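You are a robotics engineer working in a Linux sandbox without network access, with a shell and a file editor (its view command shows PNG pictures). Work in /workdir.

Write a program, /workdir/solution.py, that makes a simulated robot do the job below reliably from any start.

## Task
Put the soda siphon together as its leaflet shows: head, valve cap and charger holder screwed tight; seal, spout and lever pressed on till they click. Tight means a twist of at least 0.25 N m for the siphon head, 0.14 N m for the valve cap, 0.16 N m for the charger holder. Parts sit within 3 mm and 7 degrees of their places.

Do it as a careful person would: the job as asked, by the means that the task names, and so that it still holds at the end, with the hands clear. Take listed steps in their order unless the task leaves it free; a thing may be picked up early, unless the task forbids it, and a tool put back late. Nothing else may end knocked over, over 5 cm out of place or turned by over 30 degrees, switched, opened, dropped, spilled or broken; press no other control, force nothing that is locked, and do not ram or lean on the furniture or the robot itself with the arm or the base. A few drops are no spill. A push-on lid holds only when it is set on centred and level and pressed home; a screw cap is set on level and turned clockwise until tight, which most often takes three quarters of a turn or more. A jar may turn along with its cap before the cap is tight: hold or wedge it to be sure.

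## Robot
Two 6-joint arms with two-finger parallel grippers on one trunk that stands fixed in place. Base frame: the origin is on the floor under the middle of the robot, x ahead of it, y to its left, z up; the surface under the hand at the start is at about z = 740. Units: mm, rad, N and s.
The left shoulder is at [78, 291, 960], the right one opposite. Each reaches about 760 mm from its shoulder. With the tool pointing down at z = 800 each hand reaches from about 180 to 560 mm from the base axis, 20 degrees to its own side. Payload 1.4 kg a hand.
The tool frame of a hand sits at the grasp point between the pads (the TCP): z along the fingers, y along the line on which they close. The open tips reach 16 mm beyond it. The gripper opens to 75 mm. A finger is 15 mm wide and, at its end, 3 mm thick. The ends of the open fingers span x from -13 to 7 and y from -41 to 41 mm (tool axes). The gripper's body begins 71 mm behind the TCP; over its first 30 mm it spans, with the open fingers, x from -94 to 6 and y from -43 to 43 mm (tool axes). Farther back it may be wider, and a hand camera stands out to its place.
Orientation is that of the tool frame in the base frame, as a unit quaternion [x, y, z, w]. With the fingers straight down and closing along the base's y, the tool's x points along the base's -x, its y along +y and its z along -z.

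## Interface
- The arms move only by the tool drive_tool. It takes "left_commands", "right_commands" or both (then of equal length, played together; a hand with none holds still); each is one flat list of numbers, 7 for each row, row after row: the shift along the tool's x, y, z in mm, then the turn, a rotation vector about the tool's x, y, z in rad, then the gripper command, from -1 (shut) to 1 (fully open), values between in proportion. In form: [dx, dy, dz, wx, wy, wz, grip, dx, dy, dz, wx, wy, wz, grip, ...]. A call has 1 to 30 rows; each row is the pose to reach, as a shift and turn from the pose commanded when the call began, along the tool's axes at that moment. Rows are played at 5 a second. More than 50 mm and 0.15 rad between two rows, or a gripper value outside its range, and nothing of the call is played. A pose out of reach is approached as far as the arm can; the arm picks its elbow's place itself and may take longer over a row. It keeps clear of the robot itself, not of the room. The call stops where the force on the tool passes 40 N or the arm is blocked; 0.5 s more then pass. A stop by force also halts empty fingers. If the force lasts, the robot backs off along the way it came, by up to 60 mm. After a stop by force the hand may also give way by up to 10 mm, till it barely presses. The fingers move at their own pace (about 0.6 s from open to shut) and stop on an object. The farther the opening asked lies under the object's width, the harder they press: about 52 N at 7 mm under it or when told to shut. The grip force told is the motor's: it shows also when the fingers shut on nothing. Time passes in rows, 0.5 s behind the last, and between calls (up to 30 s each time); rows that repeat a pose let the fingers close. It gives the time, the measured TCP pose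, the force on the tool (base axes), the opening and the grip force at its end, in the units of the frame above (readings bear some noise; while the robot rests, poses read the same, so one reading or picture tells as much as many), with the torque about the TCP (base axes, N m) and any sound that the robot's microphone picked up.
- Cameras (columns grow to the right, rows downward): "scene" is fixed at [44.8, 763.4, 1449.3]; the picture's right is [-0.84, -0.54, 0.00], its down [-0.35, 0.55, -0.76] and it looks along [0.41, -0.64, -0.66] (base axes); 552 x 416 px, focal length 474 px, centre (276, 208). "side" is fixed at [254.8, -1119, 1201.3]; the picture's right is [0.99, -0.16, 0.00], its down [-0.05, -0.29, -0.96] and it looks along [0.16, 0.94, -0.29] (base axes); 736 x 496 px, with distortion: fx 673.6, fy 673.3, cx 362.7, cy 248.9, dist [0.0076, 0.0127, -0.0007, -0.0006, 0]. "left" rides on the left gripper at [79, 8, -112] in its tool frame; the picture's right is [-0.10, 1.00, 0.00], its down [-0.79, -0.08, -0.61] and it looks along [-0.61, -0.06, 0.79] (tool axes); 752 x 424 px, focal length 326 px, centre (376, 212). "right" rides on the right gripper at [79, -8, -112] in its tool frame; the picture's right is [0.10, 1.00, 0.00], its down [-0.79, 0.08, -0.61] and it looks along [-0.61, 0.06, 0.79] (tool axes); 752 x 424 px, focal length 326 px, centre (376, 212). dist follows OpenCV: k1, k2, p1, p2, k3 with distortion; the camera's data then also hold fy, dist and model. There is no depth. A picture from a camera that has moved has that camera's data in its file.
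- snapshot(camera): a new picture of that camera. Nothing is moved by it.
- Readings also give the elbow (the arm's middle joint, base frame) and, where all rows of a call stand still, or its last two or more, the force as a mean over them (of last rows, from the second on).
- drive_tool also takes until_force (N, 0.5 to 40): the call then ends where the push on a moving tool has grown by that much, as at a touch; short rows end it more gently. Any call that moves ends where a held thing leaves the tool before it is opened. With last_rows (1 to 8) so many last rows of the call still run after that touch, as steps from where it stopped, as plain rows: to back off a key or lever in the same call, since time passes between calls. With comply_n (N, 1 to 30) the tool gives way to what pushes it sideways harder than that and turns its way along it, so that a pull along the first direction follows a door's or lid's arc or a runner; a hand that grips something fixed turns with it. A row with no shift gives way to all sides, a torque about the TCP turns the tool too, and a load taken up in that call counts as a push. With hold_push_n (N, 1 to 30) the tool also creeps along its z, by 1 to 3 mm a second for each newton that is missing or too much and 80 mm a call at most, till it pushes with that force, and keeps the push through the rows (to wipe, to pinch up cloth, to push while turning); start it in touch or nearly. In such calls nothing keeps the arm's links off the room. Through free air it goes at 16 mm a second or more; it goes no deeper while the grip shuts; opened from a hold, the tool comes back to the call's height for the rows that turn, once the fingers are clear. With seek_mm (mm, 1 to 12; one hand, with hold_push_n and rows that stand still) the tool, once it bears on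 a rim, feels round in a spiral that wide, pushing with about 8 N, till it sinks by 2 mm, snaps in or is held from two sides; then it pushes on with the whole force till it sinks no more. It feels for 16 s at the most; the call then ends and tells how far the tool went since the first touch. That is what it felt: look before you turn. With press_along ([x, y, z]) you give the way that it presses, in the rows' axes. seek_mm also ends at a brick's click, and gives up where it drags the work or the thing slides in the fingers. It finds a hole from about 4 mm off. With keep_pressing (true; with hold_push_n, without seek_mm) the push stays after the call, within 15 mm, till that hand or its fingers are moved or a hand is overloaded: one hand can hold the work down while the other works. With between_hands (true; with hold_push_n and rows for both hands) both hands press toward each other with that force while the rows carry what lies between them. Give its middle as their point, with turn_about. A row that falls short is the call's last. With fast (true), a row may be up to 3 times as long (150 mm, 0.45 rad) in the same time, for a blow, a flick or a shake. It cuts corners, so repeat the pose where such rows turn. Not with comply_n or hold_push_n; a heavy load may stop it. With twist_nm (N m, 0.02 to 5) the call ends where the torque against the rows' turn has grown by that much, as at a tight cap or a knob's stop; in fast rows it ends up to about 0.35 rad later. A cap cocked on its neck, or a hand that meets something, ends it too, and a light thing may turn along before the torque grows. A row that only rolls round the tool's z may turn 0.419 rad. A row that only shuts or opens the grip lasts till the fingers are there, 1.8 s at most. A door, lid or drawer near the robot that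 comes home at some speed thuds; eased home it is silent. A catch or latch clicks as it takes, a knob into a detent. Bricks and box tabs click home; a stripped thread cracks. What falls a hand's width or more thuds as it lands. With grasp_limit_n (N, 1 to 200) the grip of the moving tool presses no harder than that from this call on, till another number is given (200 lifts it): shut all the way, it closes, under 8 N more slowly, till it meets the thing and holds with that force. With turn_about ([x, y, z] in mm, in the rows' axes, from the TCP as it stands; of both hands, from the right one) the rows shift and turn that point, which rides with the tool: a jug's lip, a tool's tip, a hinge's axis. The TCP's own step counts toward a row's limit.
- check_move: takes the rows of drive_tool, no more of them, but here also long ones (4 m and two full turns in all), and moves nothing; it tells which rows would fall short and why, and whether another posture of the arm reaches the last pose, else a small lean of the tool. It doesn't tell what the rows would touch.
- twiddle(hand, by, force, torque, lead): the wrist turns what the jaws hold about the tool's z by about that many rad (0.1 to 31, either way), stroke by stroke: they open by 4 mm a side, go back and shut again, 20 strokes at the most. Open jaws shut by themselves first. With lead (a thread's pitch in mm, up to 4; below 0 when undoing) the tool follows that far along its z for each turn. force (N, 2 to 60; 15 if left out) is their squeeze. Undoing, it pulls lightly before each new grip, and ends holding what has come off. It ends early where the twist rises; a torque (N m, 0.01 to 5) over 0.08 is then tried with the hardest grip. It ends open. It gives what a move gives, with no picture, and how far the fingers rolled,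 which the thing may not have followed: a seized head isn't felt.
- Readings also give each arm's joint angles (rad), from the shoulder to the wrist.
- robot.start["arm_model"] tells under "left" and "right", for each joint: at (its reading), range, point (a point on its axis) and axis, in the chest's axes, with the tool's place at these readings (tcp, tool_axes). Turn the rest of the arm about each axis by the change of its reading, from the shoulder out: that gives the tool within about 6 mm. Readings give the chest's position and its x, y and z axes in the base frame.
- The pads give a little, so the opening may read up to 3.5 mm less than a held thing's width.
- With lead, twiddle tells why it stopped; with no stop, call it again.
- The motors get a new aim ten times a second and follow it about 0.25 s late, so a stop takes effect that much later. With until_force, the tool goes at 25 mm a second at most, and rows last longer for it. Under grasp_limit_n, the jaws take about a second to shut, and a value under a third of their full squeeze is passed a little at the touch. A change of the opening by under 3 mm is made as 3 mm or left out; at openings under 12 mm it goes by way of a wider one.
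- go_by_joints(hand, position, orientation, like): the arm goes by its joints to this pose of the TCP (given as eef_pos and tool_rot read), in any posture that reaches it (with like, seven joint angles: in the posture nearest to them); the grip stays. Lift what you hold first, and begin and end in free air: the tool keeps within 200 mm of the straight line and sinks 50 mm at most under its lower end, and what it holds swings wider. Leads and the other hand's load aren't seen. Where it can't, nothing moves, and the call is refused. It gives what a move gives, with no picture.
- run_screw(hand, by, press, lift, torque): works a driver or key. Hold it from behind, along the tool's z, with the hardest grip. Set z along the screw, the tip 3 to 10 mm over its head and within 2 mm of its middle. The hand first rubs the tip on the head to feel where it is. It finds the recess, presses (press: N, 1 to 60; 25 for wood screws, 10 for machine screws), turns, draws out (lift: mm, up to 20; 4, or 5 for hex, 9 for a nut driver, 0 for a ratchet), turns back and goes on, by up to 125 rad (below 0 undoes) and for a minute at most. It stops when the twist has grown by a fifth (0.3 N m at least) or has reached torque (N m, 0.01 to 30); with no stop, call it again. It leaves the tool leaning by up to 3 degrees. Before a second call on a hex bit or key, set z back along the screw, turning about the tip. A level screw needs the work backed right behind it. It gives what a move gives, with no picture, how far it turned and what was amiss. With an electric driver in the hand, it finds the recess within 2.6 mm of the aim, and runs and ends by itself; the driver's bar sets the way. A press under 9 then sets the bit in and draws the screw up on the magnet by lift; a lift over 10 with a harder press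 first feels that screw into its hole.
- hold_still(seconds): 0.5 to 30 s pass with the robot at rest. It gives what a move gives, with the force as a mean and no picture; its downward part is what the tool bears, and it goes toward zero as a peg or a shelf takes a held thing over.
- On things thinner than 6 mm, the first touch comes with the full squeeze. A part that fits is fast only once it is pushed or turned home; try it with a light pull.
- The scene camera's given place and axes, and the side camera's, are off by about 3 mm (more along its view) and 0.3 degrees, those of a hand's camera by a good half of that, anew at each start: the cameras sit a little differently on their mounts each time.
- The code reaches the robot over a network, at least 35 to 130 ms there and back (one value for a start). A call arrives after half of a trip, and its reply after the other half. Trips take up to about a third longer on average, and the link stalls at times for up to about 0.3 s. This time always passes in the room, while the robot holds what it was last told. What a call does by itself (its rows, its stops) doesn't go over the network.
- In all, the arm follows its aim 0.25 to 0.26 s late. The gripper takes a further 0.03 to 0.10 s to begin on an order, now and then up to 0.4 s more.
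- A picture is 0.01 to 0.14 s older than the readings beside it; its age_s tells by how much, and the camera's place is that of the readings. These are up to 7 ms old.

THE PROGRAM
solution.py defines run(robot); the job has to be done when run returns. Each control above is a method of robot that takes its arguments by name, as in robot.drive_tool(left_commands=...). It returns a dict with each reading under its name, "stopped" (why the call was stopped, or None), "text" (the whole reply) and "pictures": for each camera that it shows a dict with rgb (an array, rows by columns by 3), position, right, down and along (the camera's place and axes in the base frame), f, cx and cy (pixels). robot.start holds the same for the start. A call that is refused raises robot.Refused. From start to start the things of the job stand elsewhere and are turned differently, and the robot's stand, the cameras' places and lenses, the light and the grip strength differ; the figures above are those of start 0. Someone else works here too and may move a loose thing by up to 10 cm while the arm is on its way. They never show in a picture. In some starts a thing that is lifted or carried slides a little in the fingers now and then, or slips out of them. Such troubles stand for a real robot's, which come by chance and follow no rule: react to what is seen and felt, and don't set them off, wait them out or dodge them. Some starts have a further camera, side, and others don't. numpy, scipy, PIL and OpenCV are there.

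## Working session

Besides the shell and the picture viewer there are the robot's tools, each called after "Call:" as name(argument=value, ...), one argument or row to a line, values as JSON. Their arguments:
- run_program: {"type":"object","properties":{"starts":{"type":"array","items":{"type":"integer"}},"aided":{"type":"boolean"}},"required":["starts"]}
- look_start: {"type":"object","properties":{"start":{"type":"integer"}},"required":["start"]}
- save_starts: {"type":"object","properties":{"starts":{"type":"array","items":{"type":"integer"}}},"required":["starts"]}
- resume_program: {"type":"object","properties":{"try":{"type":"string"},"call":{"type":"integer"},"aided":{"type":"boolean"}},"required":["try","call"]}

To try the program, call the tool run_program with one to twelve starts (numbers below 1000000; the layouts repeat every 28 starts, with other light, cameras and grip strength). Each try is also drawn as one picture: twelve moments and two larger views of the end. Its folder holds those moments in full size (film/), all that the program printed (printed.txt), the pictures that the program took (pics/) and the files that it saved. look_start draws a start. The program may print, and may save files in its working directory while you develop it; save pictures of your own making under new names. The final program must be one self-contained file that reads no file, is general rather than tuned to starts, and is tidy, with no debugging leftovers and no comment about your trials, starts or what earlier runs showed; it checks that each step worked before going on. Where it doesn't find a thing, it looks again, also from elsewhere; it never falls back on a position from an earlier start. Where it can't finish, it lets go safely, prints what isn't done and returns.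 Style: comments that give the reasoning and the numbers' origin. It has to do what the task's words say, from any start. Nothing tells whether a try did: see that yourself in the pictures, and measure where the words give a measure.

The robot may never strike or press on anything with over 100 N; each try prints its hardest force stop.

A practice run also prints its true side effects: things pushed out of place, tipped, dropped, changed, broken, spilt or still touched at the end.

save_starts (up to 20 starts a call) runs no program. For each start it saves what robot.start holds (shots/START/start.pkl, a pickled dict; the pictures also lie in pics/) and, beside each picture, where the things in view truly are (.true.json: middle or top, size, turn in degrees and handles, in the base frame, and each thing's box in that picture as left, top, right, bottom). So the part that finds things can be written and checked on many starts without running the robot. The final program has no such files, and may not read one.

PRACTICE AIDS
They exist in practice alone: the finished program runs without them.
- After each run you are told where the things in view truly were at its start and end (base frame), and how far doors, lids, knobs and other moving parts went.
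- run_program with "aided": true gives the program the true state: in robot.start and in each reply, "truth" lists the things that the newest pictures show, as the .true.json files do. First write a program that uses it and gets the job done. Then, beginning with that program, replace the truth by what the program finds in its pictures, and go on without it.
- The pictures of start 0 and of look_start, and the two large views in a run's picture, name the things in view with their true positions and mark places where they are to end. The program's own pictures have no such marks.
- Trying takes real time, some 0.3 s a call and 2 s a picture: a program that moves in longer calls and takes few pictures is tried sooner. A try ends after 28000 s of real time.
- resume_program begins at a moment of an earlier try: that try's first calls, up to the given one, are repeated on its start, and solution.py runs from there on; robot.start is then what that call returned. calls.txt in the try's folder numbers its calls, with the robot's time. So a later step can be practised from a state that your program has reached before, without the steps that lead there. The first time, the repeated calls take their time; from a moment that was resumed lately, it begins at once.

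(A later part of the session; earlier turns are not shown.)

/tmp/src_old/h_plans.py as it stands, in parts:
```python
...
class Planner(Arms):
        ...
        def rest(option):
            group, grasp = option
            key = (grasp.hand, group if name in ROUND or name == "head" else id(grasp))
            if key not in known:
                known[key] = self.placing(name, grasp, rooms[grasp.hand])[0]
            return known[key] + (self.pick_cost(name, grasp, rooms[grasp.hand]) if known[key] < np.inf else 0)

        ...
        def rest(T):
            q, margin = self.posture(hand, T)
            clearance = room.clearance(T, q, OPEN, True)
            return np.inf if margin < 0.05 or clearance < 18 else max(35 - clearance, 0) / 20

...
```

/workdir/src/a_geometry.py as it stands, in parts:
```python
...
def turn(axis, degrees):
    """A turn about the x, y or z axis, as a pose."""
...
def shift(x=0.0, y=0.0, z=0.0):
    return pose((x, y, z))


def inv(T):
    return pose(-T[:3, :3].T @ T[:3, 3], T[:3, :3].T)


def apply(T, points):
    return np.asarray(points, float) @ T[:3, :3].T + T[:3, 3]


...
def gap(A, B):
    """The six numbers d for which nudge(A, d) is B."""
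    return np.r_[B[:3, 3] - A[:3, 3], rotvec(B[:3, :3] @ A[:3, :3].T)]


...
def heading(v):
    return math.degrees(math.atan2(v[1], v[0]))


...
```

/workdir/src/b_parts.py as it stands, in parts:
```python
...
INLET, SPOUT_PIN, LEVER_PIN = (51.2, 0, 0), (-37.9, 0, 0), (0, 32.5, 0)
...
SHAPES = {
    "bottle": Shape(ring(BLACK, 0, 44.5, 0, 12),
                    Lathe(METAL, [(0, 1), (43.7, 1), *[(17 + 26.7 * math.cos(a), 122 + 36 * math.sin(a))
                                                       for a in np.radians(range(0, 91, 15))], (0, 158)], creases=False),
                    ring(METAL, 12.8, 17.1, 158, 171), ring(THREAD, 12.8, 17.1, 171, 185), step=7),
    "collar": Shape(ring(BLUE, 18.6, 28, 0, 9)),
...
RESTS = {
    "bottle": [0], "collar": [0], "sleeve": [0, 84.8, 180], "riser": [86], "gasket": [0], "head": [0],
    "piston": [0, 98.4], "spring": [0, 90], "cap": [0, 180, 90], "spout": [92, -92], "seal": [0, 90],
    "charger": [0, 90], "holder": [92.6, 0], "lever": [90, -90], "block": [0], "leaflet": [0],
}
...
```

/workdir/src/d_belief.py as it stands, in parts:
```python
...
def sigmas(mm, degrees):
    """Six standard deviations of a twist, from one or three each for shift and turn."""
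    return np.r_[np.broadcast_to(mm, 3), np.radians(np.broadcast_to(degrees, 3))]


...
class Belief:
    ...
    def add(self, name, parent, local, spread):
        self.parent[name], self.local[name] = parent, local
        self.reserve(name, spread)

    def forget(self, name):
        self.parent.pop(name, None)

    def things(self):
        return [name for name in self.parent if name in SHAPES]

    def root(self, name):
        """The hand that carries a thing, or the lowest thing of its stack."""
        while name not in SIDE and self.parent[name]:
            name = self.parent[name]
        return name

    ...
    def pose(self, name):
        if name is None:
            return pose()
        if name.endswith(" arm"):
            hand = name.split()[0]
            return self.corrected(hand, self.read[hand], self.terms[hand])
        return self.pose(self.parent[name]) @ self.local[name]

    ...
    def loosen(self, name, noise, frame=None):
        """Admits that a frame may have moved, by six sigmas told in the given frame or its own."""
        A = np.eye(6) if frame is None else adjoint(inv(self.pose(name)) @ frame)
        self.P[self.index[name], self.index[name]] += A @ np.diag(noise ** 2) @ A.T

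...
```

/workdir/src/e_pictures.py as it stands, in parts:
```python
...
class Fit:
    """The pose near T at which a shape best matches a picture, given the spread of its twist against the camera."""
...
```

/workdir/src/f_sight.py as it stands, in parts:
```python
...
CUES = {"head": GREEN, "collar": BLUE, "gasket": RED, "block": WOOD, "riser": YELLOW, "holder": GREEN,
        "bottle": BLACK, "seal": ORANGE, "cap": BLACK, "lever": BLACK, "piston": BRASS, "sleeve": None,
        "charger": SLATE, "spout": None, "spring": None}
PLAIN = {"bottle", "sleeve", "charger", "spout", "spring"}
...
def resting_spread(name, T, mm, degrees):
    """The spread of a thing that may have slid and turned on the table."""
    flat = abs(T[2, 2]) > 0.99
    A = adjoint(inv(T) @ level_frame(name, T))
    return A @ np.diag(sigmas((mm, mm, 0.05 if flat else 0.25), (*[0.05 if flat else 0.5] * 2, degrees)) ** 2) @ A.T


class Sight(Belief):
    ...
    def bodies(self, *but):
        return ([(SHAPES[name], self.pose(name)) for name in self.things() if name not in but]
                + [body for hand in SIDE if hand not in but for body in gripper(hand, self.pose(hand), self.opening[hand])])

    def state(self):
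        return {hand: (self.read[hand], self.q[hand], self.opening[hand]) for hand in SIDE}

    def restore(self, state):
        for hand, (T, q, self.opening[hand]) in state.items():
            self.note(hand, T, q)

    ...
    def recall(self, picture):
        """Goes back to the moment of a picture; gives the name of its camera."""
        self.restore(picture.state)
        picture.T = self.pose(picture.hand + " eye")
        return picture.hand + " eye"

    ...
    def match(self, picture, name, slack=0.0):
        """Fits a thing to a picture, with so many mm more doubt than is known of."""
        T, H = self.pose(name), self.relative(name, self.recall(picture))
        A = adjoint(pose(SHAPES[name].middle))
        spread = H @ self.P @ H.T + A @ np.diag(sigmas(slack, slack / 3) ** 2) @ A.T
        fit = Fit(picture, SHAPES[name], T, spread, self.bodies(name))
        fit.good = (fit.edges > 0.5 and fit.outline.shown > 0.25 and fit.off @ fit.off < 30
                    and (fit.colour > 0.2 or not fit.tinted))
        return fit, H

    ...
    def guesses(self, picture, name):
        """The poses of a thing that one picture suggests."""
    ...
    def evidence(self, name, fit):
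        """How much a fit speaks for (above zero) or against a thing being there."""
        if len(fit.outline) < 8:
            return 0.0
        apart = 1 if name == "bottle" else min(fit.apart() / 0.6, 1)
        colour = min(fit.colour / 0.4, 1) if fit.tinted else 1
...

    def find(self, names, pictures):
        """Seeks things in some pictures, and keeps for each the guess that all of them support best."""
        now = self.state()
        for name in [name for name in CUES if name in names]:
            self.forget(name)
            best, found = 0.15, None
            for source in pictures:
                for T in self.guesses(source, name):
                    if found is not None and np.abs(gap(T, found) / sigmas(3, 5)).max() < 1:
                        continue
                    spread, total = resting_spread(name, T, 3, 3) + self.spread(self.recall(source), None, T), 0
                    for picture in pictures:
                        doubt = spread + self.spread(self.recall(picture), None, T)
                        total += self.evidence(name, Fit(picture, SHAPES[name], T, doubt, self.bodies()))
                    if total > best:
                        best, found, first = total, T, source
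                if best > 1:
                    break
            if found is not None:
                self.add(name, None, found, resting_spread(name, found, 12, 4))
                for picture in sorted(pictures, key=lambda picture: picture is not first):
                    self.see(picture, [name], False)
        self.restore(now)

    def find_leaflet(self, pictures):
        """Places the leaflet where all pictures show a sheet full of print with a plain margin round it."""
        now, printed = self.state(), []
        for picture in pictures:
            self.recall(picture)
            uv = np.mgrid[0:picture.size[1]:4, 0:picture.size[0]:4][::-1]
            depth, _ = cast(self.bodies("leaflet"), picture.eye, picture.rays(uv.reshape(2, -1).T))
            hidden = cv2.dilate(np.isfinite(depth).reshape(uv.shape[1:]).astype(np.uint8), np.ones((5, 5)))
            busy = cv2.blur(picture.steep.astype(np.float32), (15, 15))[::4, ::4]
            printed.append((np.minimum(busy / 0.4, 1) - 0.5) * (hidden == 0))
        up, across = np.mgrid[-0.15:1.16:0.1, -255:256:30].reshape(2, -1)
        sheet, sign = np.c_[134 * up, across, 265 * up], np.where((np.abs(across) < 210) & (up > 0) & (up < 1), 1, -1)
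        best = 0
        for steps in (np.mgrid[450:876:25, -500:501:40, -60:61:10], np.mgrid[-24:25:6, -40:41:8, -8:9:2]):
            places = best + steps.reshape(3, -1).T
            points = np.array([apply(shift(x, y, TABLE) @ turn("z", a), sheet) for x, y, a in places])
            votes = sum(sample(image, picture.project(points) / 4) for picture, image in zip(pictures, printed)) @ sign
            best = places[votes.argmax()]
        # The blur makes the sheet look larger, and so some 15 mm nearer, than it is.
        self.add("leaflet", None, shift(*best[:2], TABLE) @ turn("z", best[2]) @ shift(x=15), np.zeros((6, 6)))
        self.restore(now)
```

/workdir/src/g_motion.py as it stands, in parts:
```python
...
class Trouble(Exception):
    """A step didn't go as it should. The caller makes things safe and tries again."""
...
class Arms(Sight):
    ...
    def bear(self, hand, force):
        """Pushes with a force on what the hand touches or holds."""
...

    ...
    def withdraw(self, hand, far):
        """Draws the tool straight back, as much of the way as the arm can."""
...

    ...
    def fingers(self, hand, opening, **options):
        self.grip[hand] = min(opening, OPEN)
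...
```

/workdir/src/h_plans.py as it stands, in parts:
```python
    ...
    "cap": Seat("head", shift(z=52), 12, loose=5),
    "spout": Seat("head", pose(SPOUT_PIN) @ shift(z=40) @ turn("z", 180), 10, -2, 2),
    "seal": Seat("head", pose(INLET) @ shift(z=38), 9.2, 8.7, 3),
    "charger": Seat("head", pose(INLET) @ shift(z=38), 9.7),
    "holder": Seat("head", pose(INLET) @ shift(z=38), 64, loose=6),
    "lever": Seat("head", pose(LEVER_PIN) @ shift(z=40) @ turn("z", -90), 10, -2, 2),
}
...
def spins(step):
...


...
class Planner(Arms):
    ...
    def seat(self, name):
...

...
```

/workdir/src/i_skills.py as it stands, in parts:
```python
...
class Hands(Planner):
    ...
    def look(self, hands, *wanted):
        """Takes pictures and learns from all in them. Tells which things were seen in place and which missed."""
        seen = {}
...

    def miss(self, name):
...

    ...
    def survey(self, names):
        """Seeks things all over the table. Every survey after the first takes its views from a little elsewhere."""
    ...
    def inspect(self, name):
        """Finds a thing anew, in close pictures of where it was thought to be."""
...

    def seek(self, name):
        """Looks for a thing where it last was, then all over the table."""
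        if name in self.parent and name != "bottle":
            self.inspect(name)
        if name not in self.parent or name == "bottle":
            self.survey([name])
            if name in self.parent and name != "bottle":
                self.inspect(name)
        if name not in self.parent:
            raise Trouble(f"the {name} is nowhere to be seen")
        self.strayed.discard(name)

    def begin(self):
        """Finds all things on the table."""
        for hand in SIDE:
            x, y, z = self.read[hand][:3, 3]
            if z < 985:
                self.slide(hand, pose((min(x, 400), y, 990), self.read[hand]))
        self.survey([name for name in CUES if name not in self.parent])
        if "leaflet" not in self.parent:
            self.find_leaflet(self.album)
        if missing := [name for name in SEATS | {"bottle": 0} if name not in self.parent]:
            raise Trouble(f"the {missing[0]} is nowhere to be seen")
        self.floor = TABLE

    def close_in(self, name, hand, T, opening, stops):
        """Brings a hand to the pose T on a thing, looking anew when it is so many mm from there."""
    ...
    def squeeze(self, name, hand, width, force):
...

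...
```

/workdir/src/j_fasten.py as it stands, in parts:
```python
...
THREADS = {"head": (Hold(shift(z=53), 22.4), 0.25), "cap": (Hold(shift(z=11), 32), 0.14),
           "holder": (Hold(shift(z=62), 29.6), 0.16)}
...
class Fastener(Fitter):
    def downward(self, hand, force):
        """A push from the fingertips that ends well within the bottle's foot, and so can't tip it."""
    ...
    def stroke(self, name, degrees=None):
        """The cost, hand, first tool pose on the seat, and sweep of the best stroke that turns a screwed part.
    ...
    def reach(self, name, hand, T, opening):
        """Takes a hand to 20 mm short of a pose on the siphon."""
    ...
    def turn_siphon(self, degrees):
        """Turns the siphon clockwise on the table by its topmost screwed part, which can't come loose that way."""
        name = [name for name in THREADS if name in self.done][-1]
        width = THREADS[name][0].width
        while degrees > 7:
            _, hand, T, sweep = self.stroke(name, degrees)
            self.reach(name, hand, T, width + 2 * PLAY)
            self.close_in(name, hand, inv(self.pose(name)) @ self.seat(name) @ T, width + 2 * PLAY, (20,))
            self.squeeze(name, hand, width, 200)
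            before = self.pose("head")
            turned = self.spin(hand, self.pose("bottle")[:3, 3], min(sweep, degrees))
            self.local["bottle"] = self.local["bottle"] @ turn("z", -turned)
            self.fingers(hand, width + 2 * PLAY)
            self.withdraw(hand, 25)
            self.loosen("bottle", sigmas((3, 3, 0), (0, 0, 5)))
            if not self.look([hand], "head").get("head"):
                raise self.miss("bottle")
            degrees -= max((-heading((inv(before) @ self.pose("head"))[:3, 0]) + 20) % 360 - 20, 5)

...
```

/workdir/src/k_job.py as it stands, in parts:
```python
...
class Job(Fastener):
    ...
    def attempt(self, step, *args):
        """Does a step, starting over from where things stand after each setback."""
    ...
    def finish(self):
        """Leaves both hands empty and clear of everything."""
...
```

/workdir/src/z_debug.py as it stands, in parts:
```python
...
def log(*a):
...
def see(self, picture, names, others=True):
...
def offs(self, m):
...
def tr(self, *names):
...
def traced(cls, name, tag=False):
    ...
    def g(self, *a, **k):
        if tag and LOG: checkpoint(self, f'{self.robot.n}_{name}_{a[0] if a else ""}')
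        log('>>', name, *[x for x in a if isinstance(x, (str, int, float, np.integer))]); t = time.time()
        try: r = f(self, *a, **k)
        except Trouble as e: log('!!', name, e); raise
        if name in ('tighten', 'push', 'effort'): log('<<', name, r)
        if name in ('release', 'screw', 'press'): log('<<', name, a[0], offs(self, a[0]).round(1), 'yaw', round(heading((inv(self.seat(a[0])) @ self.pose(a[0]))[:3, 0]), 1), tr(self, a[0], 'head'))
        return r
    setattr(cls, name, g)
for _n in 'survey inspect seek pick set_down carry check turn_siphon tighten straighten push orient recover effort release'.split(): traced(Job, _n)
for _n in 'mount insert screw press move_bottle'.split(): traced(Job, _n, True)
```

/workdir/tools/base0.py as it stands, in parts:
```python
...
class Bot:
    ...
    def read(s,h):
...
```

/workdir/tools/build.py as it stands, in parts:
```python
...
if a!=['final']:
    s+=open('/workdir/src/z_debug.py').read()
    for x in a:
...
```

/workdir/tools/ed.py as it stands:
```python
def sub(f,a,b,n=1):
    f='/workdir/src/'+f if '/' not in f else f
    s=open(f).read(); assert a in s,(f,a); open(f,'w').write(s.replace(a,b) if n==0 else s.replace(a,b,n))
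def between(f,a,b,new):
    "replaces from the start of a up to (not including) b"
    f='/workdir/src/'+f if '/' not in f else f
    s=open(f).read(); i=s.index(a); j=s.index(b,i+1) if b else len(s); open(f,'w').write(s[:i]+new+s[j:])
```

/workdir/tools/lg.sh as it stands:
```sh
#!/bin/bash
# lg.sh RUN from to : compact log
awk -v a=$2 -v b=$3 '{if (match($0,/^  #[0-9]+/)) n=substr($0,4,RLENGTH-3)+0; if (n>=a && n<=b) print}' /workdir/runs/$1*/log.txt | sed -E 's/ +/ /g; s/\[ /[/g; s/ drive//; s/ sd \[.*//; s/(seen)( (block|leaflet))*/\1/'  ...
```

Call:
resume_program(
  try="029_start2805",
  call=886,
  aided=true,
)

```text
start 2805: the program ran to its end; ended at 2228 s after 406 calls; force stops 0; side effects: none; picture: runs/034_start2805/film.png
truly, at the start (base frame, mm): siphon bottle middle [497.0, 18.0, 832.0], turned -52.0 degrees; neck collar middle [287.0, -110.0, 744.0], turned -72.0 degrees; level sleeve middle [522.0, 326.0, 769.0], turned 156.0 degrees; riser tube middle [277.0, 89.0, 750.0], turned 174.0 degrees; neck gasket middle [445.0, 253.0, 743.0], turned 34.0 degrees; valve piston middle [598.0, -449.0, 758.0], turned -7.0 degrees; valve spring middle [519.0, -445.0, 746.0], turned -22.0 degrees; gas charger middle [331.0, 226.0, 772.0], turned 172.0 degrees; siphon head middle [621.0, -276.0, 771.0], turned 83.0 degrees; valve cap middle [361.0, -357.0, 747.0], turned -2.0 degrees; inlet seal middle [352.0, -35.0, 745.0], turned -65.0 degrees; charger holder middle [438.0, -355.0, 756.0], turned 125.0 degrees; siphon spout middle [371.0, -265.0, 747.0], turned -71.0 degrees; siphon lever middle [288.0, -244.0, 749.0], turned 108.0 degrees; draining block middle [522.0, 221.0, 759.0], turned -96.0 degrees; walnut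 fudge bar middle [426.0, 560.0, 748.0], turned 4.0 degrees
truly, at the end (base frame, mm): siphon bottle middle [387.0, 56.0, 832.0], turned 172.0 degrees; neck collar middle [387.0, 55.0, 902.0], turned -57.0 degrees; gas charger middle [389.0, 108.0, 983.0], turned -15.0 degrees; siphon head middle [378.0, 66.0, 942.0], turned 88.0 degrees; valve cap middle [387.0, 56.0, 971.0], turned -16.0 degrees; inlet seal middle [389.0, 108.0, 956.0], turned -173.0 degrees; charger holder middle [389.0, 108.0, 988.0], turned 89.0 degrees; siphon spout middle [384.0, -3.0, 970.0], turned 86.0 degrees; siphon lever middle [288.0, -244.0, 749.0], turned 108.0 degrees; walnut fudge bar middle [426.0, 560.0, 748.0], turned 4.0 degrees; brown mailer right inner wall middle [384.0, 689.0, 741.0], turned to 0.0 degrees (shut 90.0, open 0.0); draining block middle [522.0, 221.0, 759.0], turned -96.0 degrees; brown mailer right wall top middle [384.0, 722.0, 741.0], turned to 0.0 degrees (shut 90.0, open 0.0); brown mailer right front ear middle [298.0, 765.0, 741.0], turned to -0.0 degrees (shut 90.0, open 0.0); brown mailer right outer wall middle [384.0, 756.0, 741.0], turned to -0.0 degrees (shut 90.0, open 0.0)
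truly, parts that move: brown mailer right inner wall turns from 90 (shut) to 0 (open) degrees: 0 at the start, 0 to 0 on the way, 0 at the end; brown mailer right front ear turns from 90 (shut) to 0 (open) degrees: -0 at the start, -0 to -0 on the way, -0 at the end; brown mailer right outer wall turns from 90 (shut) to 0 (open) degrees: -0 at the start, -0 to -0 on the way, -0 at the end; brown mailer right wall top turns from 90 (shut) to 0 (open) degrees: 0 at the start, 0 to 0 on the way, 0 at the end
spout [-0.2  0.1 -2.3 -0.7  1.1] {'spout': ([445.0, 65.0, 970.0], [951.0, 988.0], 0, 178.0), 'head': ([377.0, 56.0, 942.0], [911.0, 973.0], 0, -180.0)}
seal [-0.1  0.1  0.8 -0.3 -0.5] {'seal': ([334.0, 65.0, 956.0], [951.0, 961.0], 0, -80.0), 'head': ([377.0, 56.0, 942.0], [911.0, 973.0], 0, -180.0)}
Setback: the charger doesn't sit as it should.
charger [ 0.1 -0.7  1.3 -0.8  1.6] {'charger': ([334.0, 64.0, 983.0], [951.0, 1015.0], 0, 74.0), 'head': ([377.0, 56.0, 942.0], [911.0, 973.0], 0, -180.0)}
holder [ 0.2 -0.9  1.3 -0.3  0.7] {'holder': ([335.0, 66.0, 988.0], [951.0, 1024.0], 0, 178.0), 'head': ([377.0, 54.0, 942.0], [911.0, 973.0], 0, 177.0)}
Setback: the bottle isn't where it was.
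EXC KeyError('bottle') ['guesses:982', 'bodies:879', 'pose:582', 'pose:582']
```

```bash
cd /workdir
ls runs/034*/cp_*; grep -E '^(>>|<<|!!|PECK)|heard' runs/034*/log.txt | sed -E 's/ +/ /g; s/np.float64//g' | cut -c1-210
```

```text
runs/034_start2805/cp_1010_insert_charger.pkl
runs/034_start2805/cp_1047_mount_charger.pkl
runs/034_start2805/cp_1062_insert_charger.pkl
runs/034_start2805/cp_1081_mount_holder.pkl
runs/034_start2805/cp_1097_insert_holder.pkl
runs/034_start2805/cp_1124_screw_holder.pkl
runs/034_start2805/cp_1252_mount_lever.pkl
runs/034_start2805/cp_890_mount_spout.pkl
runs/034_start2805/cp_890_press_spout.pkl
runs/034_start2805/cp_919_mount_seal.pkl
runs/034_start2805/cp_936_insert_seal.pkl
runs/034_start2805/cp_971_press_seal.pkl
runs/034_start2805/cp_996_mount_charger.pkl
runs/034_start2805/cp_charger_done.pkl
runs/034_start2805/cp_holder_done.pkl
runs/034_start2805/cp_seal_done.pkl
runs/034_start2805/cp_spout_done.pkl
>> release spout
>> check spout 2 12
<< release spout [ 0. -0. 2.5 4.4 1.2] yaw 13.5 {'spout': ([447.0, 68.0, 969.0], [947.0, 991.0], 6, -172.0), 'head': ([377.0, 56.0, 942.0], [911.0, 973.0], 0, -180.0)}
>> mount spout
>> effort spout
<< effort 1.7740035576607611
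>> press spout
>> straighten spout left
>> push left
 #914 1539.5 drive l n2 [ 5.18 1.86 1.92 -0.01 0.02 0. -1. ] -> [421.6, 65.4, 969.1] F [-0.3, 1.6, 15.0] M [-0.02, -0.23, 0.04] w 14.8 49.1 ['heard: snap']
<< push True
<< press spout [-0.2 0.1 -2.3 -0.7 1.1] yaw 0.1 {'spout': ([445.0, 65.0, 970.0], [951.0, 988.0], 0, 178.0), 'head': ([377.0, 56.0, 942.0], [911.0, 973.0], 0, -180.0)}
>> mount seal
>> orient seal
>> effort seal
<< effort 5.513337554035237
>> effort seal
<< effort 5.549545344770102
>> effort seal
<< effort 5.513180070487234
>> effort seal
<< effort 5.670482654500627
>> effort seal
<< effort 6.135959289614708
>> effort seal
<< effort 6.562963269299122
>> effort seal
<< effort 7.063777392253908
>> effort seal
<< effort 7.08683685897828
>> effort seal
<< effort 6.2114035665306435
>> effort seal
<< effort 5.520291336205386
>> effort seal
<< effort 5.50675077598366
>> effort seal
<< effort 5.51032097981467
>> pick seal
>> carry seal
>> insert seal
PECK seal False aim [0. 0.] from [ 0.41 0.24 11.3 -0.11 -0.04] to [ 1.43 1.21 7.85 -1. -0.43]
PECK seal False aim [-0.18 0.17] from [ 0.07 0.11 10.23 0.47 0.1 ] to [ 0.7 1.03 7.48 0.05 -0.22]
PECK seal True aim [ 0.03 -0.35] from [ 0.18 -0.66 9.77 0.54 0.33] to [ 0.41 -0.47 4.54 0.04 0.36]
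>> release seal
>> check seal 3 5
<< release seal [ 0.2 0. 5.6 -2.5 -0.5] yaw 178.1 {'seal': ([334.0, 65.0, 957.0], [952.0, 962.0], 0, -80.0), 'head': ([376.0, 56.0, 942.0], [911.0, 973.0], 0, -180.0)}
>> effort seal
<< effort 2.2313808695502706
>> press seal
>> push left
 #991 1665.9 drive l n2 [ 2.23 1.16 1.72 -0.01 0.01 0. -0.73] -> [329.6, 67.2, 970.3] F [-4.3, 0.7, 29.0] M [-0.07, 0.0, 0.03] w 9.4 0.6 ['heard: snap']
<< push True
<< press seal [-0.1 0.1 0.8 -0.3 -0.5] yaw 177.6 {'seal': ([334.0, 65.0, 956.0], [951.0, 961.0], 0, -80.0), 'head': ([377.0, 56.0, 942.0], [911.0, 973.0], 0, -180.0)}
>> mount charger
>> orient charger
>> effort charger
<< effort 0.1683622363128396
>> pick charger
>> carry charger
>> insert charger
PECK charger True aim [0. 0.] from [ 0.75 0.26 12.45 0.13 -0.09] to [-0.72 -0.43 0.81 0.21 -0.13]
>> release charger
>> check charger 0.0 5
!! check the charger doesn't sit as it should
!! release the charger doesn't sit as it should
!! mount the charger doesn't sit as it should
>> recover
>> mount charger
>> orient charger
>> effort charger
<< effort 0.28282114293757127
>> pick charger
>> carry charger
>> insert charger
PECK charger True aim [0. 0.] from [-0.1 -0.17 12.12 -0.02 0.04] to [ 0.25 0.22 1.03 -0.06 0.17]
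>> release charger
>> check charger 0.0 5
<< release charger [ 0.1 -0.7 1.3 -0.8 1.6] yaw 64.5 {'charger': ([334.0, 64.0, 983.0], [951.0, 1015.0], 0, 74.0), 'head': ([377.0, 56.0, 942.0], [911.0, 973.0], 0, -180.0)}
>> mount holder
>> orient holder
>> effort holder
<< effort 3.5872480260270554
>> effort holder
<< effort 3.5866590018086137
>> effort holder
<< effort 3.469579249557339
>> effort holder
<< effort 3.469438347150231
>> effort holder
<< effort 3.9792049365026654
>> effort holder
<< effort 4.312559000198192
>> effort holder
<< effort 4.645837576105419
>> effort holder
<< effort 4.645722015591842
>> effort holder
<< effort 4.463767314596229
>> effort holder
<< effort 4.118500592110013
>> pick holder
>> carry holder
>> insert holder
PECK holder True aim [0. 0.] from [ 0.14 0.09 66.48 0.39 0.08] to [ 0. -0.17 7.12 0.29 0.18]
>> release holder
>> check holder 6 5
<< release holder [ 0.2 -1.1 7.1 -0.9 1. ] yaw -0.4 {'holder': ([334.0, 65.0, 994.0], [957.0, 1030.0], 0, -180.0), 'head': ([377.0, 56.0, 942.0], [911.0, 973.0], 0, -180.0)}
>> effort holder
<< effort 2.666666666666667
>> screw holder
>> tighten left 0.16
<< tighten (13.770127098313965, True)
>> check holder 0 4
<< screw holder [ 0.2 -0.9 1.3 -0.3 0.7] yaw 8.8 {'holder': ([335.0, 66.0, 988.0], [951.0, 1024.0], 0, 178.0), 'head': ([377.0, 54.0, 942.0], [911.0, 973.0], 0, 177.0)}
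>> mount lever
>> orient lever
>> effort lever
<< effort inf
>> effort lever
<< effort 5.26671452118583
>> effort lever
<< effort 8.551455778507698
>> effort lever
<< effort 1.3338046373824441
>> effort lever
<< effort 1.2966332407702068
>> effort lever
<< effort 1.8649741579916124
>> effort lever
<< effort 3.4578284703968842
>> effort lever
<< effort 4.583452551427301
>> effort lever
<< effort 5.658550161822198
>> effort lever
<< effort 4.611406265585129
>> effort lever
<< effort 3.969448500312191
>> effort lever
<< effort 6.230152823602207
>> turn_siphon 90
!! turn_siphon the bottle isn't where it was
!! orient the bottle isn't where it was
!! mount the bottle isn't where it was
>> recover
>> seek bottle
>> survey
```

```bash
cd /workdir; tools/lg.sh 034 1024 1047 150 | grep look; tools/lg.sh 034 1225 1275 190 | grep -v effort; rm -f view/a.png; python tools/ovs.py "034 1035 1036 1037 1038 -c charger:110" "034 1258 1266 1268 -c head:220"
```

```text
 #1029 look l seen hol cap | charger rel [-0.49 0.2 1.43 0.17 -0.06]
 #1030 look r seen HEAD cap CHARGER | charger rel [-0.16 -0.03 1.31 0.58 -0.52]
 #1033 look l seen HEAD hol cap | MISSED CHARGER
 #1034 look r seen HEAD cap | MISSED CHARGER
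 #1035 look l seen HEAD hol cap | MISSED CHARGER
 #1036 look r seen HEAD cap | MISSED CHARGER
 #1043 look l seen HEAD blo CHARGER 
 #1047 look l seen HEAD hol cap lev CHARGER 
 #1225 2091.9 l n6 [7.96 1.49 7.04 -0.02 0.03 0.01 -1. ] -> [334.7, 65.4, 1024.0] F [0.4, -1.5, 16.4] M [0.22, 0.27, 0.05] w 28.9 49.9 
 #1226 2099.1 l n21 [-8.98 8.22 6.48 0.81 0.05 1.92 -1. ] {'twist_nm': 0.15} -> [335.0, 71.8, 1021.3] F [-3.6, 2.4, 11.0] M [-0.24, 0.1, 0.07] w 28.9 49.8 
 #1227 2100.9 l n6 [-9.35 -1.87 -6.9 -0. -0.05 0. -1. ] -> [335.1, 71.6, 1023.1] F [-3.2, 1.3, 0.4] M [-0.15, 0.1, 0.04] w 28.9 50.2 
 #1228 2102.2 l n3 [0. 0. 0. 0. 0. 0. 0.16] -> [335.2, 72.0, 1023.3] F [-2.3, 0.5, -2.6] M [-0.03, -0.02, 0.07] w 43.9 0.0 
 #1229 look l seen HEAD HOLDER cap 
 #1230 2107.8 l n20 [-7.32 -1.67 0.92 -0.86 -0.05 -1.88 0.16] -> [332.1, 63.8, 1026.6] F [-3.2, 4.9, -2.4] M [-0.1, 0.03, -0.06] w 43.9 0.0 
 #1231 2108.8 l n2 [-4.66 2.46 5.29 0. -0.01 0.02 0.16] -> [336.4, 68.7, 1023.4] F [1.3, -2.3, 1.8] M [0.0, 0.01, -0.01] w 43.9 0.2 
 #1232 look l seen HEAD blo HOLDER 
 #1233 2111.0 l n3 [2.58 -2.13 -2.98 -0.01 -0.02 -0.01 0.16] -> [334.5, 65.0, 1025.1] F [0.2, -0.7, 0.9] M [-0.06, -0.02, -0.05] w 43.9 0.0 
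 #1234 2111.9 l n2 [0.23 0.28 0.01 0. 0. 0. 0.16] -> [334.5, 65.0, 1025.1] F [0.6, 0.5, 0.6] M [0.0, 0.04, -0.07] w 43.9 0.1 
 #1235 2112.9 l n2 [0.23 0.28 0.01 0. 0. 0. 0.16] -> [334.5, 65.0, 1025.0] F [0.3, 0.2, 0.0] M [-0.09, 0.02, -0.02] w 43.9 0.1 
 #1236 2114.3 l n3 [0. 0. 0. 0. 0. 0. -1.] {'grasp_limit_n': 200} -> [334.1, 65.5, 1025.0] F [2.6, -2.4, 5.8] M [0.13, 0.23, -0.02] w 28.6 50.0 
 #1237 2116.1 l n6 [9.01 1.43 6.71 -0.02 0.04 0.01 -1. ] -> [334.8, 65.0, 1023.5] F [1.3, -2.1, 15.7] M [0.15, 0.18, -0.05] w 28.6 49.7 
 #1238 2122.3 l n21 [-8.81 9.91 7.19 0.86 0.04 1.9 -1. ] {'twist_nm': 0.15} -> [334.3, 70.7, 1021.8] F [2.1, -1.5, 5.9] M [-0.01, -0.05, -0.13] w 28.6 50.2 ['stopped in row 21 (left hand): t
>> tighten left 0.16
 #1239 2124.3 l n7 [15.62 1.24 7.8 0.01 0.07 -0.01 -1. ] -> [335.6, 72.6, 1018.4] F [-2.0, 1.4, 22.7] M [-0.06, 0.08, -0.05] w 28.6 50.0 
 #1240 2125.1 l n1 [-0.28 0.76 -0.02 0.01 -0. 0.03 -1. ] -> [336.1, 72.7, 1018.6] F [-4.1, 0.6, 19.6] M [-0.22, -0.11, 0.14] w 28.6 49.8 
 #1241 2125.8 l n1 [-0.3 0.75 -0.02 0.01 -0. 0.03 -1. ] -> [336.0, 72.7, 1018.8] F [-3.2, 0.8, 20.1] M [-0.19, -0.05, 0.25] w 28.6 49.9 
 #1242 2126.6 l n1 [-0.26 0.78 -0.02 0.01 0. 0.03 -1. ] -> [335.7, 73.0, 1018.6] F [-1.8, 1.2, 22.2] M [-0.03, 0.12, 0.19] w 28.6 49.9 
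 #1243 2127.4 l n1 [-0.27 0.81 -0.01 0.01 0. 0.03 -1. ] -> [335.9, 72.6, 1018.9] F [-3.5, 0.6, 20.3] M [-0.17, 0.0, 0.23] w 28.6 50.2 
 #1244 2128.1 l n1 [-0.25 0.79 -0.02 0.01 0. 0.03 -1. ] -> [336.3, 73.0, 1019.0] F [-4.5, 1.2, 20.6] M [-0.15, 0.06, 0.26] w 28.6 49.8 
 #1245 2128.9 l n1 [-0.25 0.83 -0.01 0.01 0. 0.03 -1. ] -> [336.3, 73.1, 1018.9] F [-3.8, 0.9, 21.0] M [-0.1, 0.09, 0.24] w 28.6 50.0 
 #1246 2129.7 l n1 [-0.24 0.84 -0.01 0.01 0. 0.03 -1. ] -> [336.4, 72.9, 1018.6] F [-3.9, 1.3, 21.6] M [-0.16, -0.03, 0.33] w 28.6 49.2 
 #1247 2130.4 l n1 [-0.23 0.81 -0.03 0.01 0. 0.03 -1. ] -> [336.8, 73.5, 1018.6] F [-4.4, 0.2, 21.0] M [-0.1, 0.02, 0.31] w 28.6 49.6 
 #1248 2131.2 l n1 [0.2 -0.83 0.05 -0.01 -0. -0.03 -1. ] -> [336.3, 73.8, 1018.6] F [-0.8, 0.1, 23.1] M [0.04, 0.18, -0.09] w 28.6 50.2 
<< tighten (13.770127098313965, True)
 #1249 2133.2 l n7 [-13.04 -4.14 -8.51 -0. -0.06 0. -1. ] -> [334.9, 71.5, 1021.2] F [1.7, -1.3, 7.0] M [0.01, 0.05, -0.05] w 28.6 50.7 
 #1250 2134.5 l n3 [0. 0. 0. 0. 0. 0. 0.16] -> [335.1, 72.7, 1019.8] F [-2.7, 1.5, -1.6] M [-0.04, 0.01, 0.0] w 43.6 0.1 
 #1251 2135.7 l n3 [0.95 -0.08 -24.96 0. 0. -0. 0.16] -> [337.8, 83.2, 1041.6] F [-4.7, 1.2, -2.1] M [-0.06, 0.02, 0.06] w 43.6 0.0 
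>> check holder 0 4
 #1252 look l seen HEAD HOLDER cap 
<< screw holder [0.2 -0.9 1.3 -0.3 0.7] yaw 8.8 {'holder': ([335.0, 66.0, 988.0], [951.0, 1024.0], 0, 178.0), 'head': ([377.0, 54.0, 942.0], [911.0, 973.0], 0, 177.0)}
CHECKPOINT holder_done 1252
CHECKPOINT 1252_mount_lever 1252
>> mount lever
>> orient lever
>> turn_siphon 90
 #1253 2144.4 l n17 [-33.34 -4.33 -27.32 -0.4 0.09 -1.05 0.16] -> [330.0, 65.7, 1081.3] F [-4.9, 4.3, -4.9] M [-0.04, 0.01, -0.03] w 43.6 0.0 
 #1254 2148.2 l n16 [-51.51 -24.55 -25.22 -0.18 -0.29 -0.93 0.16] -> [345.9, 20.5, 1119.0] F [0.0, 2.2, -1.1] M [-0.03, 0.04, -0.06] w 43.6 0.1 
 #1255 2149.7 l n5 [34.79 64.31 54.41 -0.19 0.12 0.07 0.16] -> [330.7, 67.3, 1042.8] F [3.2, -4.2, 2.4] M [0.04, 0.0, 0.03] w 43.6 0.1 
 #1256 2150.7 l n2 [-0.19 0.12 1.54 -0. 0. 0.01 0.16] -> [331.2, 67.5, 1042.3] F [0.1, -1.2, 1.0] M [0.02, 0.05, 0.04] w 43.6 0.0 
 #1257 look l seen blo HOLDER 
 #1258 2153.3 l n5 [3.89 -1.4 18.51 -0.01 0. -0.01 0.16] -> [334.4, 67.4, 1024.3] F [0.1, -1.8, 2.5] M [0.02, 0.02, -0.02] w 43.6 0.0 
 #1259 2154.2 l n2 [0.08 -0.38 0.35 0. 0. 0. 0.16] -> [334.3, 66.8, 1023.3] F [-2.7, 2.6, -1.6] M [-0.01, 0.05, 0.01] w 43.6 0.0 
 #1260 2155.6 l n3 [0. 0. 0. 0. 0. 0. -1.] {'grasp_limit_n': 200} -> [335.0, 66.0, 1023.6] F [-0.5, -1.0, 1.1] M [0.12, -0.04, 0.04] w 28.8 50.3 
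 #1261 2159.4 l n16 [-57.43 35.49 23.5 0.53 0.03 1.48 -1. ] -> [387.5, 114.4, 1022.2] F [-3.7, 0.6, 0.4] M [0.1, 0.04, 0.12] w 28.8 49.7 
 #1262 2160.8 l n3 [0. 0. 0. 0. 0. 0. 0.16] -> [387.4, 115.6, 1021.2] F [3.3, -1.9, 0.7] M [0.03, 0.02, 0.02] w 43.8 0.0 
 #1263 2161.9 l n3 [0.91 0.35 -24.97 0. 0. -0. 0.16] -> [385.7, 124.2, 1046.0] F [-4.6, 1.0, -3.3] M [0.0, -0.04, 0.02] w 43.8 0.1 
 #1264 look l seen hol lev 
!! turn_siphon the bottle isn't where it was
!! orient the bottle isn't where it was
!! mount the bottle isn't where it was
>> recover
 #1265 2164.0 l n3 [0. 0. 0. 0. 0. 0. 0.35] -> [385.1, 123.6, 1045.9] F [-3.3, 1.4, -1.4] M [-0.05, -0.03, -0.01] w 50.9 0.1 
 #1266 2165.3 l n4 [1. 0.4 -25.67 0. 0. -0. 0.35] -> [383.1, 132.3, 1067.1] F [-2.9, -0.2, -2.5] M [0.04, -0.04, 0.03] w 50.9 0.1 
>> seek bottle
>> survey
 #1267 2168.8 l n14 [175.3 37.89 -40.8 -0.27 0.07 -0.97 0.35] -> [377.0, 315.3, 1052.9] F [1.0, -0.7, 1.2] M [0.0, 0.01, -0.03] w 50.9 0.1 
 #1268 2172.2 l n14 [112.97 89.36 -2.84 -0.25 0.01 -0.88 0.35] -> [300.0, 435.8, 1028.5] F [2.9, 1.1, 2.5] M [-0.06, 0.04, -0.01] w 50.9 0.0 
 #1269 2175.0 l n11 [127.67 -144.69 -24.4 0.06 0.23 0.59 1. ] -> [274.0, 244.8, 1019.1] F [0.6, 1.4, 0.7] M [-0.02, -0.01, -0.01] w 74.8 0.0 
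 #1270 look l seen blo 
 #1271 2177.7 l n7 [-84.53 -13.16 -9. 0.06 -0.23 0.33 1. ] -> [355.8, 231.0, 1026.0] F [-1.9, 0.5, -2.2] M [0.06, 0.05, 0.01] w 74.8 0.1 
 #1272 look l seen blo cap lev 
 #1273 2180.6 l n7 [-105.78 32.01 13.31 -0.06 -0.34 -0.2 1. ] -> [469.0, 225.2, 1036.8] F [-4.9, 0.3, -3.2] M [-0.03, -0.06, -0.07] w 74.8 0.1 
 #1274 look l seen 
 #1275 2186.1 l n22 [57.04 66.82 15.44 0.35 0.49 1.34 1. ] -> [437.4, 295.2, 993.2] F [-0.8, -0.9, -0.8] M [0.01, -0.04, 0.03] w 74.8 0.0 
```

View /workdir/view/a.png

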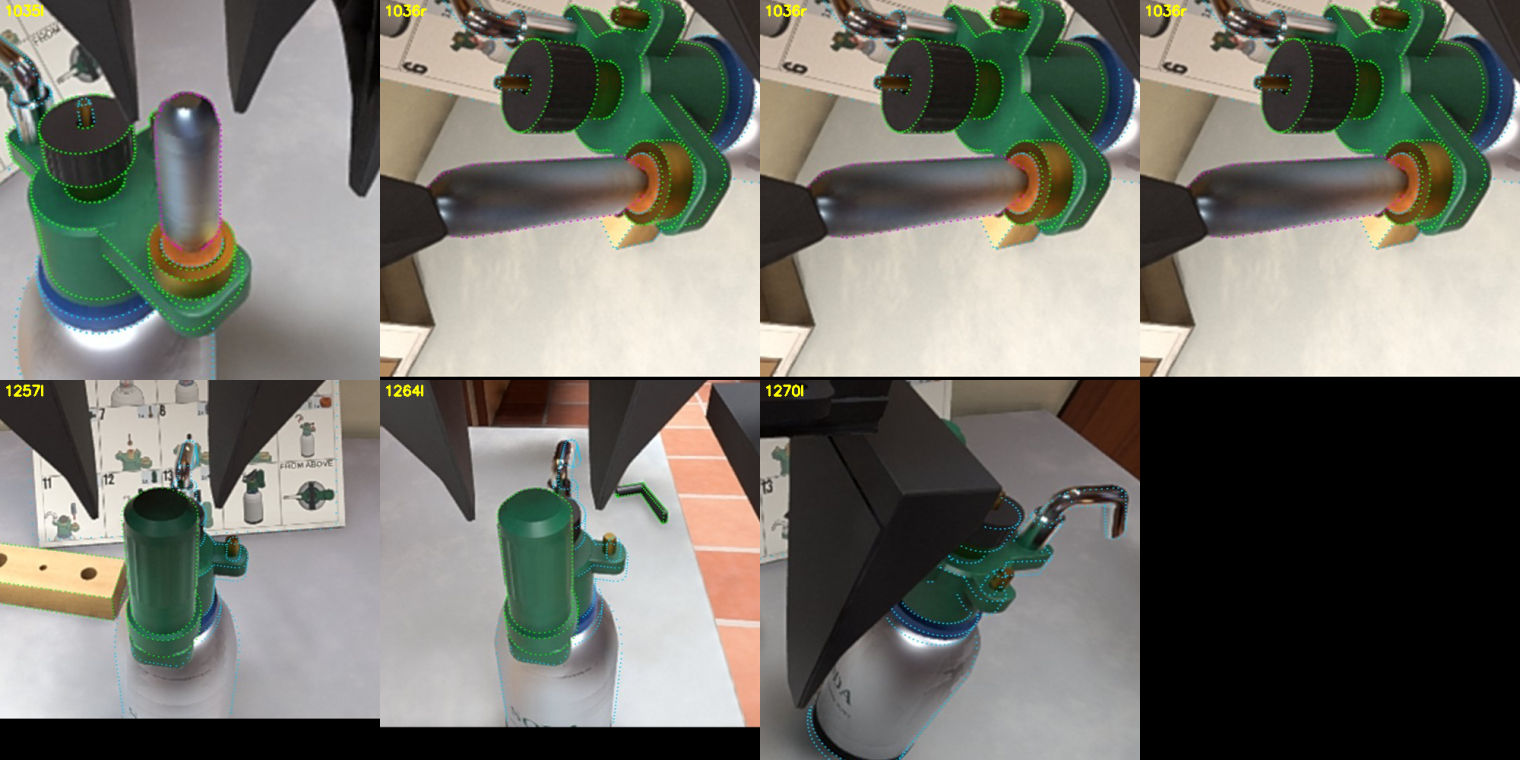

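```bash
cd /workdir; tools/lg.sh 034 1036 1043 150 | grep -v effort | head -14; cat > /tmp/p.py <<'E'
exec(open('/workdir/tools/ed.py').read())
sub('f_sight.py','and (fit.colour > 0.2 or not fit.tinted))','and (fit.colour > 0.2 or not fit.tinted or name in PLAIN))')
sub('h_plans.py','''pose(SPOUT_PIN) @ shift(z=40) @ turn("z", 180), 10, -2, 2)''','''pose(SPOUT_PIN) @ shift(z=38.5) @ turn("z", 180), 11.5, -0.5, 3)''')
sub('h_plans.py','''pose(LEVER_PIN) @ shift(z=40) @ turn("z", -90), 10, -2, 2)''','''pose(LEVER_PIN) @ shift(z=38.5) @ turn("z", -90), 11.5, -0.5, 3)''')
sub('h_plans.py','''shift(z=38), 9.2, 8.7, 3)''','''shift(z=39), 8.7, 7.7, 3)''')
sub('h_plans.py','''pose(INLET) @ shift(z=38), 9.7)''','''pose(INLET) @ shift(z=39.3), 9.7)''')
sub('h_plans.py','''pose(INLET) @ shift(z=38), 64, loose=6)''','''pose(INLET) @ shift(z=39.3), 64, loose=6)''')
sub('j_fasten.py','''            if not self.look([hand], "head").get("head"):
                raise self.miss("bottle")
''','''            seen = self.look([hand], name, "head")
            if not (seen.get(name) or seen.get("head")):
                raise self.miss("bottle")
''')
between('i_skills.py','    def seek(self, name):','    def begin(','''    def seek(self, name):
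        """Looks for a thing where it last was, then all over the table."""
        if name == "bottle":
            self.survey([name])
        else:
            if name in self.parent:
                self.inspect(name)
            if name not in self.parent:
                self.survey([name])
                if name in self.parent:
                    self.inspect(name)
        if name not in self.parent:
            raise Trouble(f"the {name} is nowhere to be seen")
        self.strayed.discard(name)

''')
between('f_sight.py','    def find(self, names, pictures):','    def find_leaflet(','''    def find(self, names, pictures):
        """Seeks things in some pictures, and keeps for each the guess that all of them support best."""
        now = self.state()
        for name in [name for name in CUES if name in names]:
            stack = {other: self.parent[other] for other in self.things() if other != name and self.root(other) == name}
            before = self.parent.pop(name, None), self.local.get(name)
            for other in stack:
                self.forget(other)
            found, first = self.likeliest(name, pictures)
            if found is not None:
                self.add(name, None, found, resting_spread(name, found, 12, 4))
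                for picture in sorted(pictures, key=lambda picture: picture is not first):
                    self.see(picture, [name], False)
            if stack:
                if found is None:
                    self.parent[name], self.local[name] = before
                self.parent |= stack
                self.find_bearing(pictures)
        self.restore(now)

    def likeliest(self, name, pictures):
        """The best guess at a thing's pose and the picture that it came from, or two Nones."""
        best, found, first = 0.15, None, None
        for source in pictures:
            for T in self.guesses(source, name):
                if found is not None and np.abs(gap(T, found) / sigmas(3, 5)).max() < 1:
                    continue
                # Each part is nearly always found in its usual rest.
                spread, total = resting_spread(name, T, 3, 3) + self.spread(self.recall(source), None, T), 0
                for picture in pictures:
                    doubt = spread + self.spread(self.recall(picture), None, T)
                    total += self.evidence(name, Fit(picture, SHAPES[name], T, doubt, self.bodies()))
                total *= 1 if abs(T[2, 2] - math.cos(math.radians(RESTS[name][0]))) < 0.3 else 0.75
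                if total > best:
                    best, found, first = total, T, source
            if best > 1:
                break
        return found, first

    def find_bearing(self, pictures):
        """Finds which way the siphon is turned: the bottle is round, but its head is not."""
        if self.parent.get("head") != "bottle":
            return
        start, scores = self.local["bottle"], []
        self.loosen("bottle", sigmas(0, (0, 0, 6)))
        for spin in spins(15):
            self.local["bottle"] = start @ spin
            fits = [self.match(picture, "head")[0] for picture in pictures]
            scores.append(sum(fit.edges * fit.colour * len(fit.outline) for fit in fits))
        self.local["bottle"] = start @ spins(15)[np.argmax(scores)]
        for picture in pictures:
            self.see(picture, ["head"], False)

''')
sub('f_sight.py','''                # Each part is nearly always found in its usual rest.
                spread,''','''                spread,''')
sub('f_sight.py','''                total *= 1 if''','''                # A part is nearly always in its usual rest.
                total *= 1 if''')
sub('z_debug.py',"if name in ('tighten', 'push', 'effort'): log('<<', name, r)","if name in ('tighten', 'push'): log('<<', name, r)")
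sub('z_debug.py',"recover effort release","recover release")
E
python /tmp/p.py; cat > tools/e2.py <<'E'
@brief
def run(robot):
    self=start(robot,Job)
    for name in ('holder','cap'):
        hold=THREADS[name][0]; _,hand,T,sweep=self.stroke(name); self.reach(name,hand,T,hold.width+14)
        self.close_in(name,hand,inv(self.pose(name))@self.seat(name)@T,hold.width+14,(20,0)); self.squeeze(name,hand,hold.width,200)
        self.bear(hand,self.downward(hand,24)); mid=apply(self.pose(name),hold.frame[:3,3]); tot=0; out=[]
        for i in range(12):
            tot+=self.spin(hand,mid,2.5); M=self.last[hand+'_ft_torque'][2]; h=self.last.get('heard'); robot_=self.robot.snapshot(camera=hand); t=tr(self,name,'head')
            out.append((round(tot),M,t[name][3],t['head'][3],h or ''))
        print(name,*out); self.spin(hand,mid,-3); self.bear(hand,np.zeros(3)); self.fingers(hand,hold.width+14); self.withdraw(hand,25); self.loosen('bottle',sigmas((4,4,0),(0,0,10))); self.look([hand],name,'head')
    self.strayed.add('bottle'); self.local['bottle']=shift(30,-20)@self.local['bottle']@turn('z',100); self.seek('bottle'); print(self.pose('head')[:3,3],heading(self.pose('head')[:3,0]))
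    self.attempt(self.mount,'lever'); print(offs(self,'lever').round(1),tr(self,'lever','head')); self.finish()
E
python tools/build.py tools/e2.py 034_start2805/cp_holder_done
```

```text
 #1036 look r seen HEAD cap | MISSED CHARGER
 #1037 1738.4 r n20 [-229.05 -140.01 -320.36 0.5 -0.71 -0.41 1. ] -> [312.8, -427.5, 1029.6] F [0.2, 1.0, -1.4] M [-0.03, -0.09, -0.02] w 74.8 0.2 
 #1038 1744.2 l n4 [0. 0. -70. 0. 0. 0. 1.] -> [307.4, 85.1, 1100.6] F [0.9, 0.0, -2.3] M [-0.05, 0.01, -0.03] w 75.0 0.0 
 #1039 1748.7 l n19 [-98.78 127.27 -77.66 -0.58 -0.73 -0.77 1. ] -> [434.5, 148.5, 1206.8] F [-1.5, 1.1, -3.5] M [0.02, 0.06, -0.07] w 75.0 0.1 
 #1040 1753.0 l n19 [-146.31 96.66 -35.97 -0.37 -0.71 -0.94 1. ] -> [432.1, 261.8, 1347.4] F [-0.6, 0.9, -2.3] M [0.02, 0.04, -0.05] w 75.0 0.1 
 #1041 1756.2 l n13 [187.76 88.21 -95.7 0.23 0.62 0.61 1. ] -> [450.8, 126.3, 1167.6] F [0.9, -0.3, 2.9] M [0.03, -0.05, 0.04] w 75.0 0.1 
 #1042 1759.4 l n13 [188.62 61.34 -55.86 0.11 0.62 0.49 1. ] -> [341.0, 67.1, 1002.3] F [1.7, -1.3, 0.8] M [0.01, -0.04, 0.03] w 75.0 0.0 
 #1043 look l seen HEAD blo CHARGER 
resume at call 1252
```

Call:
resume_program(
  try="034_start2805",
  call=1252,
  aided=true,
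)

```text
start 2805: the program ran to its end; ended at 2182 s after 46 calls; force stops 0; side effects: none; picture: runs/035_start2805/film.png
truly, at the start (base frame, mm): siphon bottle middle [497.0, 18.0, 832.0], turned -52.0 degrees; neck collar middle [287.0, -110.0, 744.0], turned -72.0 degrees; level sleeve middle [522.0, 326.0, 769.0], turned 156.0 degrees; riser tube middle [277.0, 89.0, 750.0], turned 174.0 degrees; neck gasket middle [445.0, 253.0, 743.0], turned 34.0 degrees; valve piston middle [598.0, -449.0, 758.0], turned -7.0 degrees; valve spring middle [519.0, -445.0, 746.0], turned -22.0 degrees; gas charger middle [331.0, 226.0, 772.0], turned 172.0 degrees; siphon head middle [621.0, -276.0, 771.0], turned 83.0 degrees; valve cap middle [361.0, -357.0, 747.0], turned -2.0 degrees; inlet seal middle [352.0, -35.0, 745.0], turned -65.0 degrees; charger holder middle [438.0, -355.0, 756.0], turned 125.0 degrees; siphon spout middle [371.0, -265.0, 747.0], turned -71.0 degrees; siphon lever middle [288.0, -244.0, 749.0], turned 108.0 degrees; draining block middle [522.0, 221.0, 759.0], turned -96.0 degrees; walnut fudge bar middle [426.0, 560.0, 748.0], turned 4.0 degrees
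truly, at the end (base frame, mm): siphon bottle middle [396.0, 51.0, 832.0], turned -120.0 degrees; neck collar middle [396.0, 51.0, 902.0], turned 11.0 degrees; valve piston middle [396.0, 51.0, 969.0], turned 74.0 degrees; gas charger middle [349.0, 74.0, 983.0], turned 53.0 degrees; siphon head middle [383.0, 47.0, 942.0], turned 154.0 degrees; valve cap middle [396.0, 51.0, 971.0], turned 51.0 degrees; inlet seal middle [349.0, 74.0, 956.0], turned -106.0 degrees; charger holder middle [349.0, 74.0, 988.0], turned 154.0 degrees; siphon spout middle [449.0, 24.0, 970.0], turned 152.0 degrees; siphon lever middle [288.0, -244.0, 749.0], turned 108.0 degrees; draining block middle [522.0, 221.0, 759.0], turned -96.0 degrees; leaflet middle [715.0, 62.0, 873.0], turned -80.0 degrees
truly, parts that move: brown mailer right inner wall turns from 90 (shut) to 0 (open) degrees: 0 at the start, 0 to 0 on the way, 0 at the end; brown mailer right wall top turns from 90 (shut) to 0 (open) degrees: 0 at the start, 0 to 0 on the way, 0 at the end; brown mailer right front ear turns from 90 (shut) to 0 (open) degrees: -0 at the start, -0 to -0 on the way, -0 at the end; brown mailer right outer wall turns from 90 (shut) to 0 (open) degrees: -0 at the start, -0 to -0 on the way, -0 at the end
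holder (1, 0.27, 177.0, 176.0, '') (3, 0.49, 175.0, 176.0, '') (4, 0.59, 175.0, 175.0, '') (7, 0.39, 172.0, 173.0, '') (8, 0.74, 171.0, 171.0, '') (12, 0.26, 167.0, 167.0, '') (15, 0.12, 165.0, 165.0, '') (18, 0.2, 162.0, 162.0, '') (20, 0.25, 159.0, 159.0, '') (23, 0.18, 157.0, 157.0, '') (25, 0.18, 154.0, 155.0, '') (27, 0.17, 152.0, 152.0, '')
EXC Trouble("the bottle isn't where it was") ['run:2334', 'run:2363', 'close_in:1732']
```

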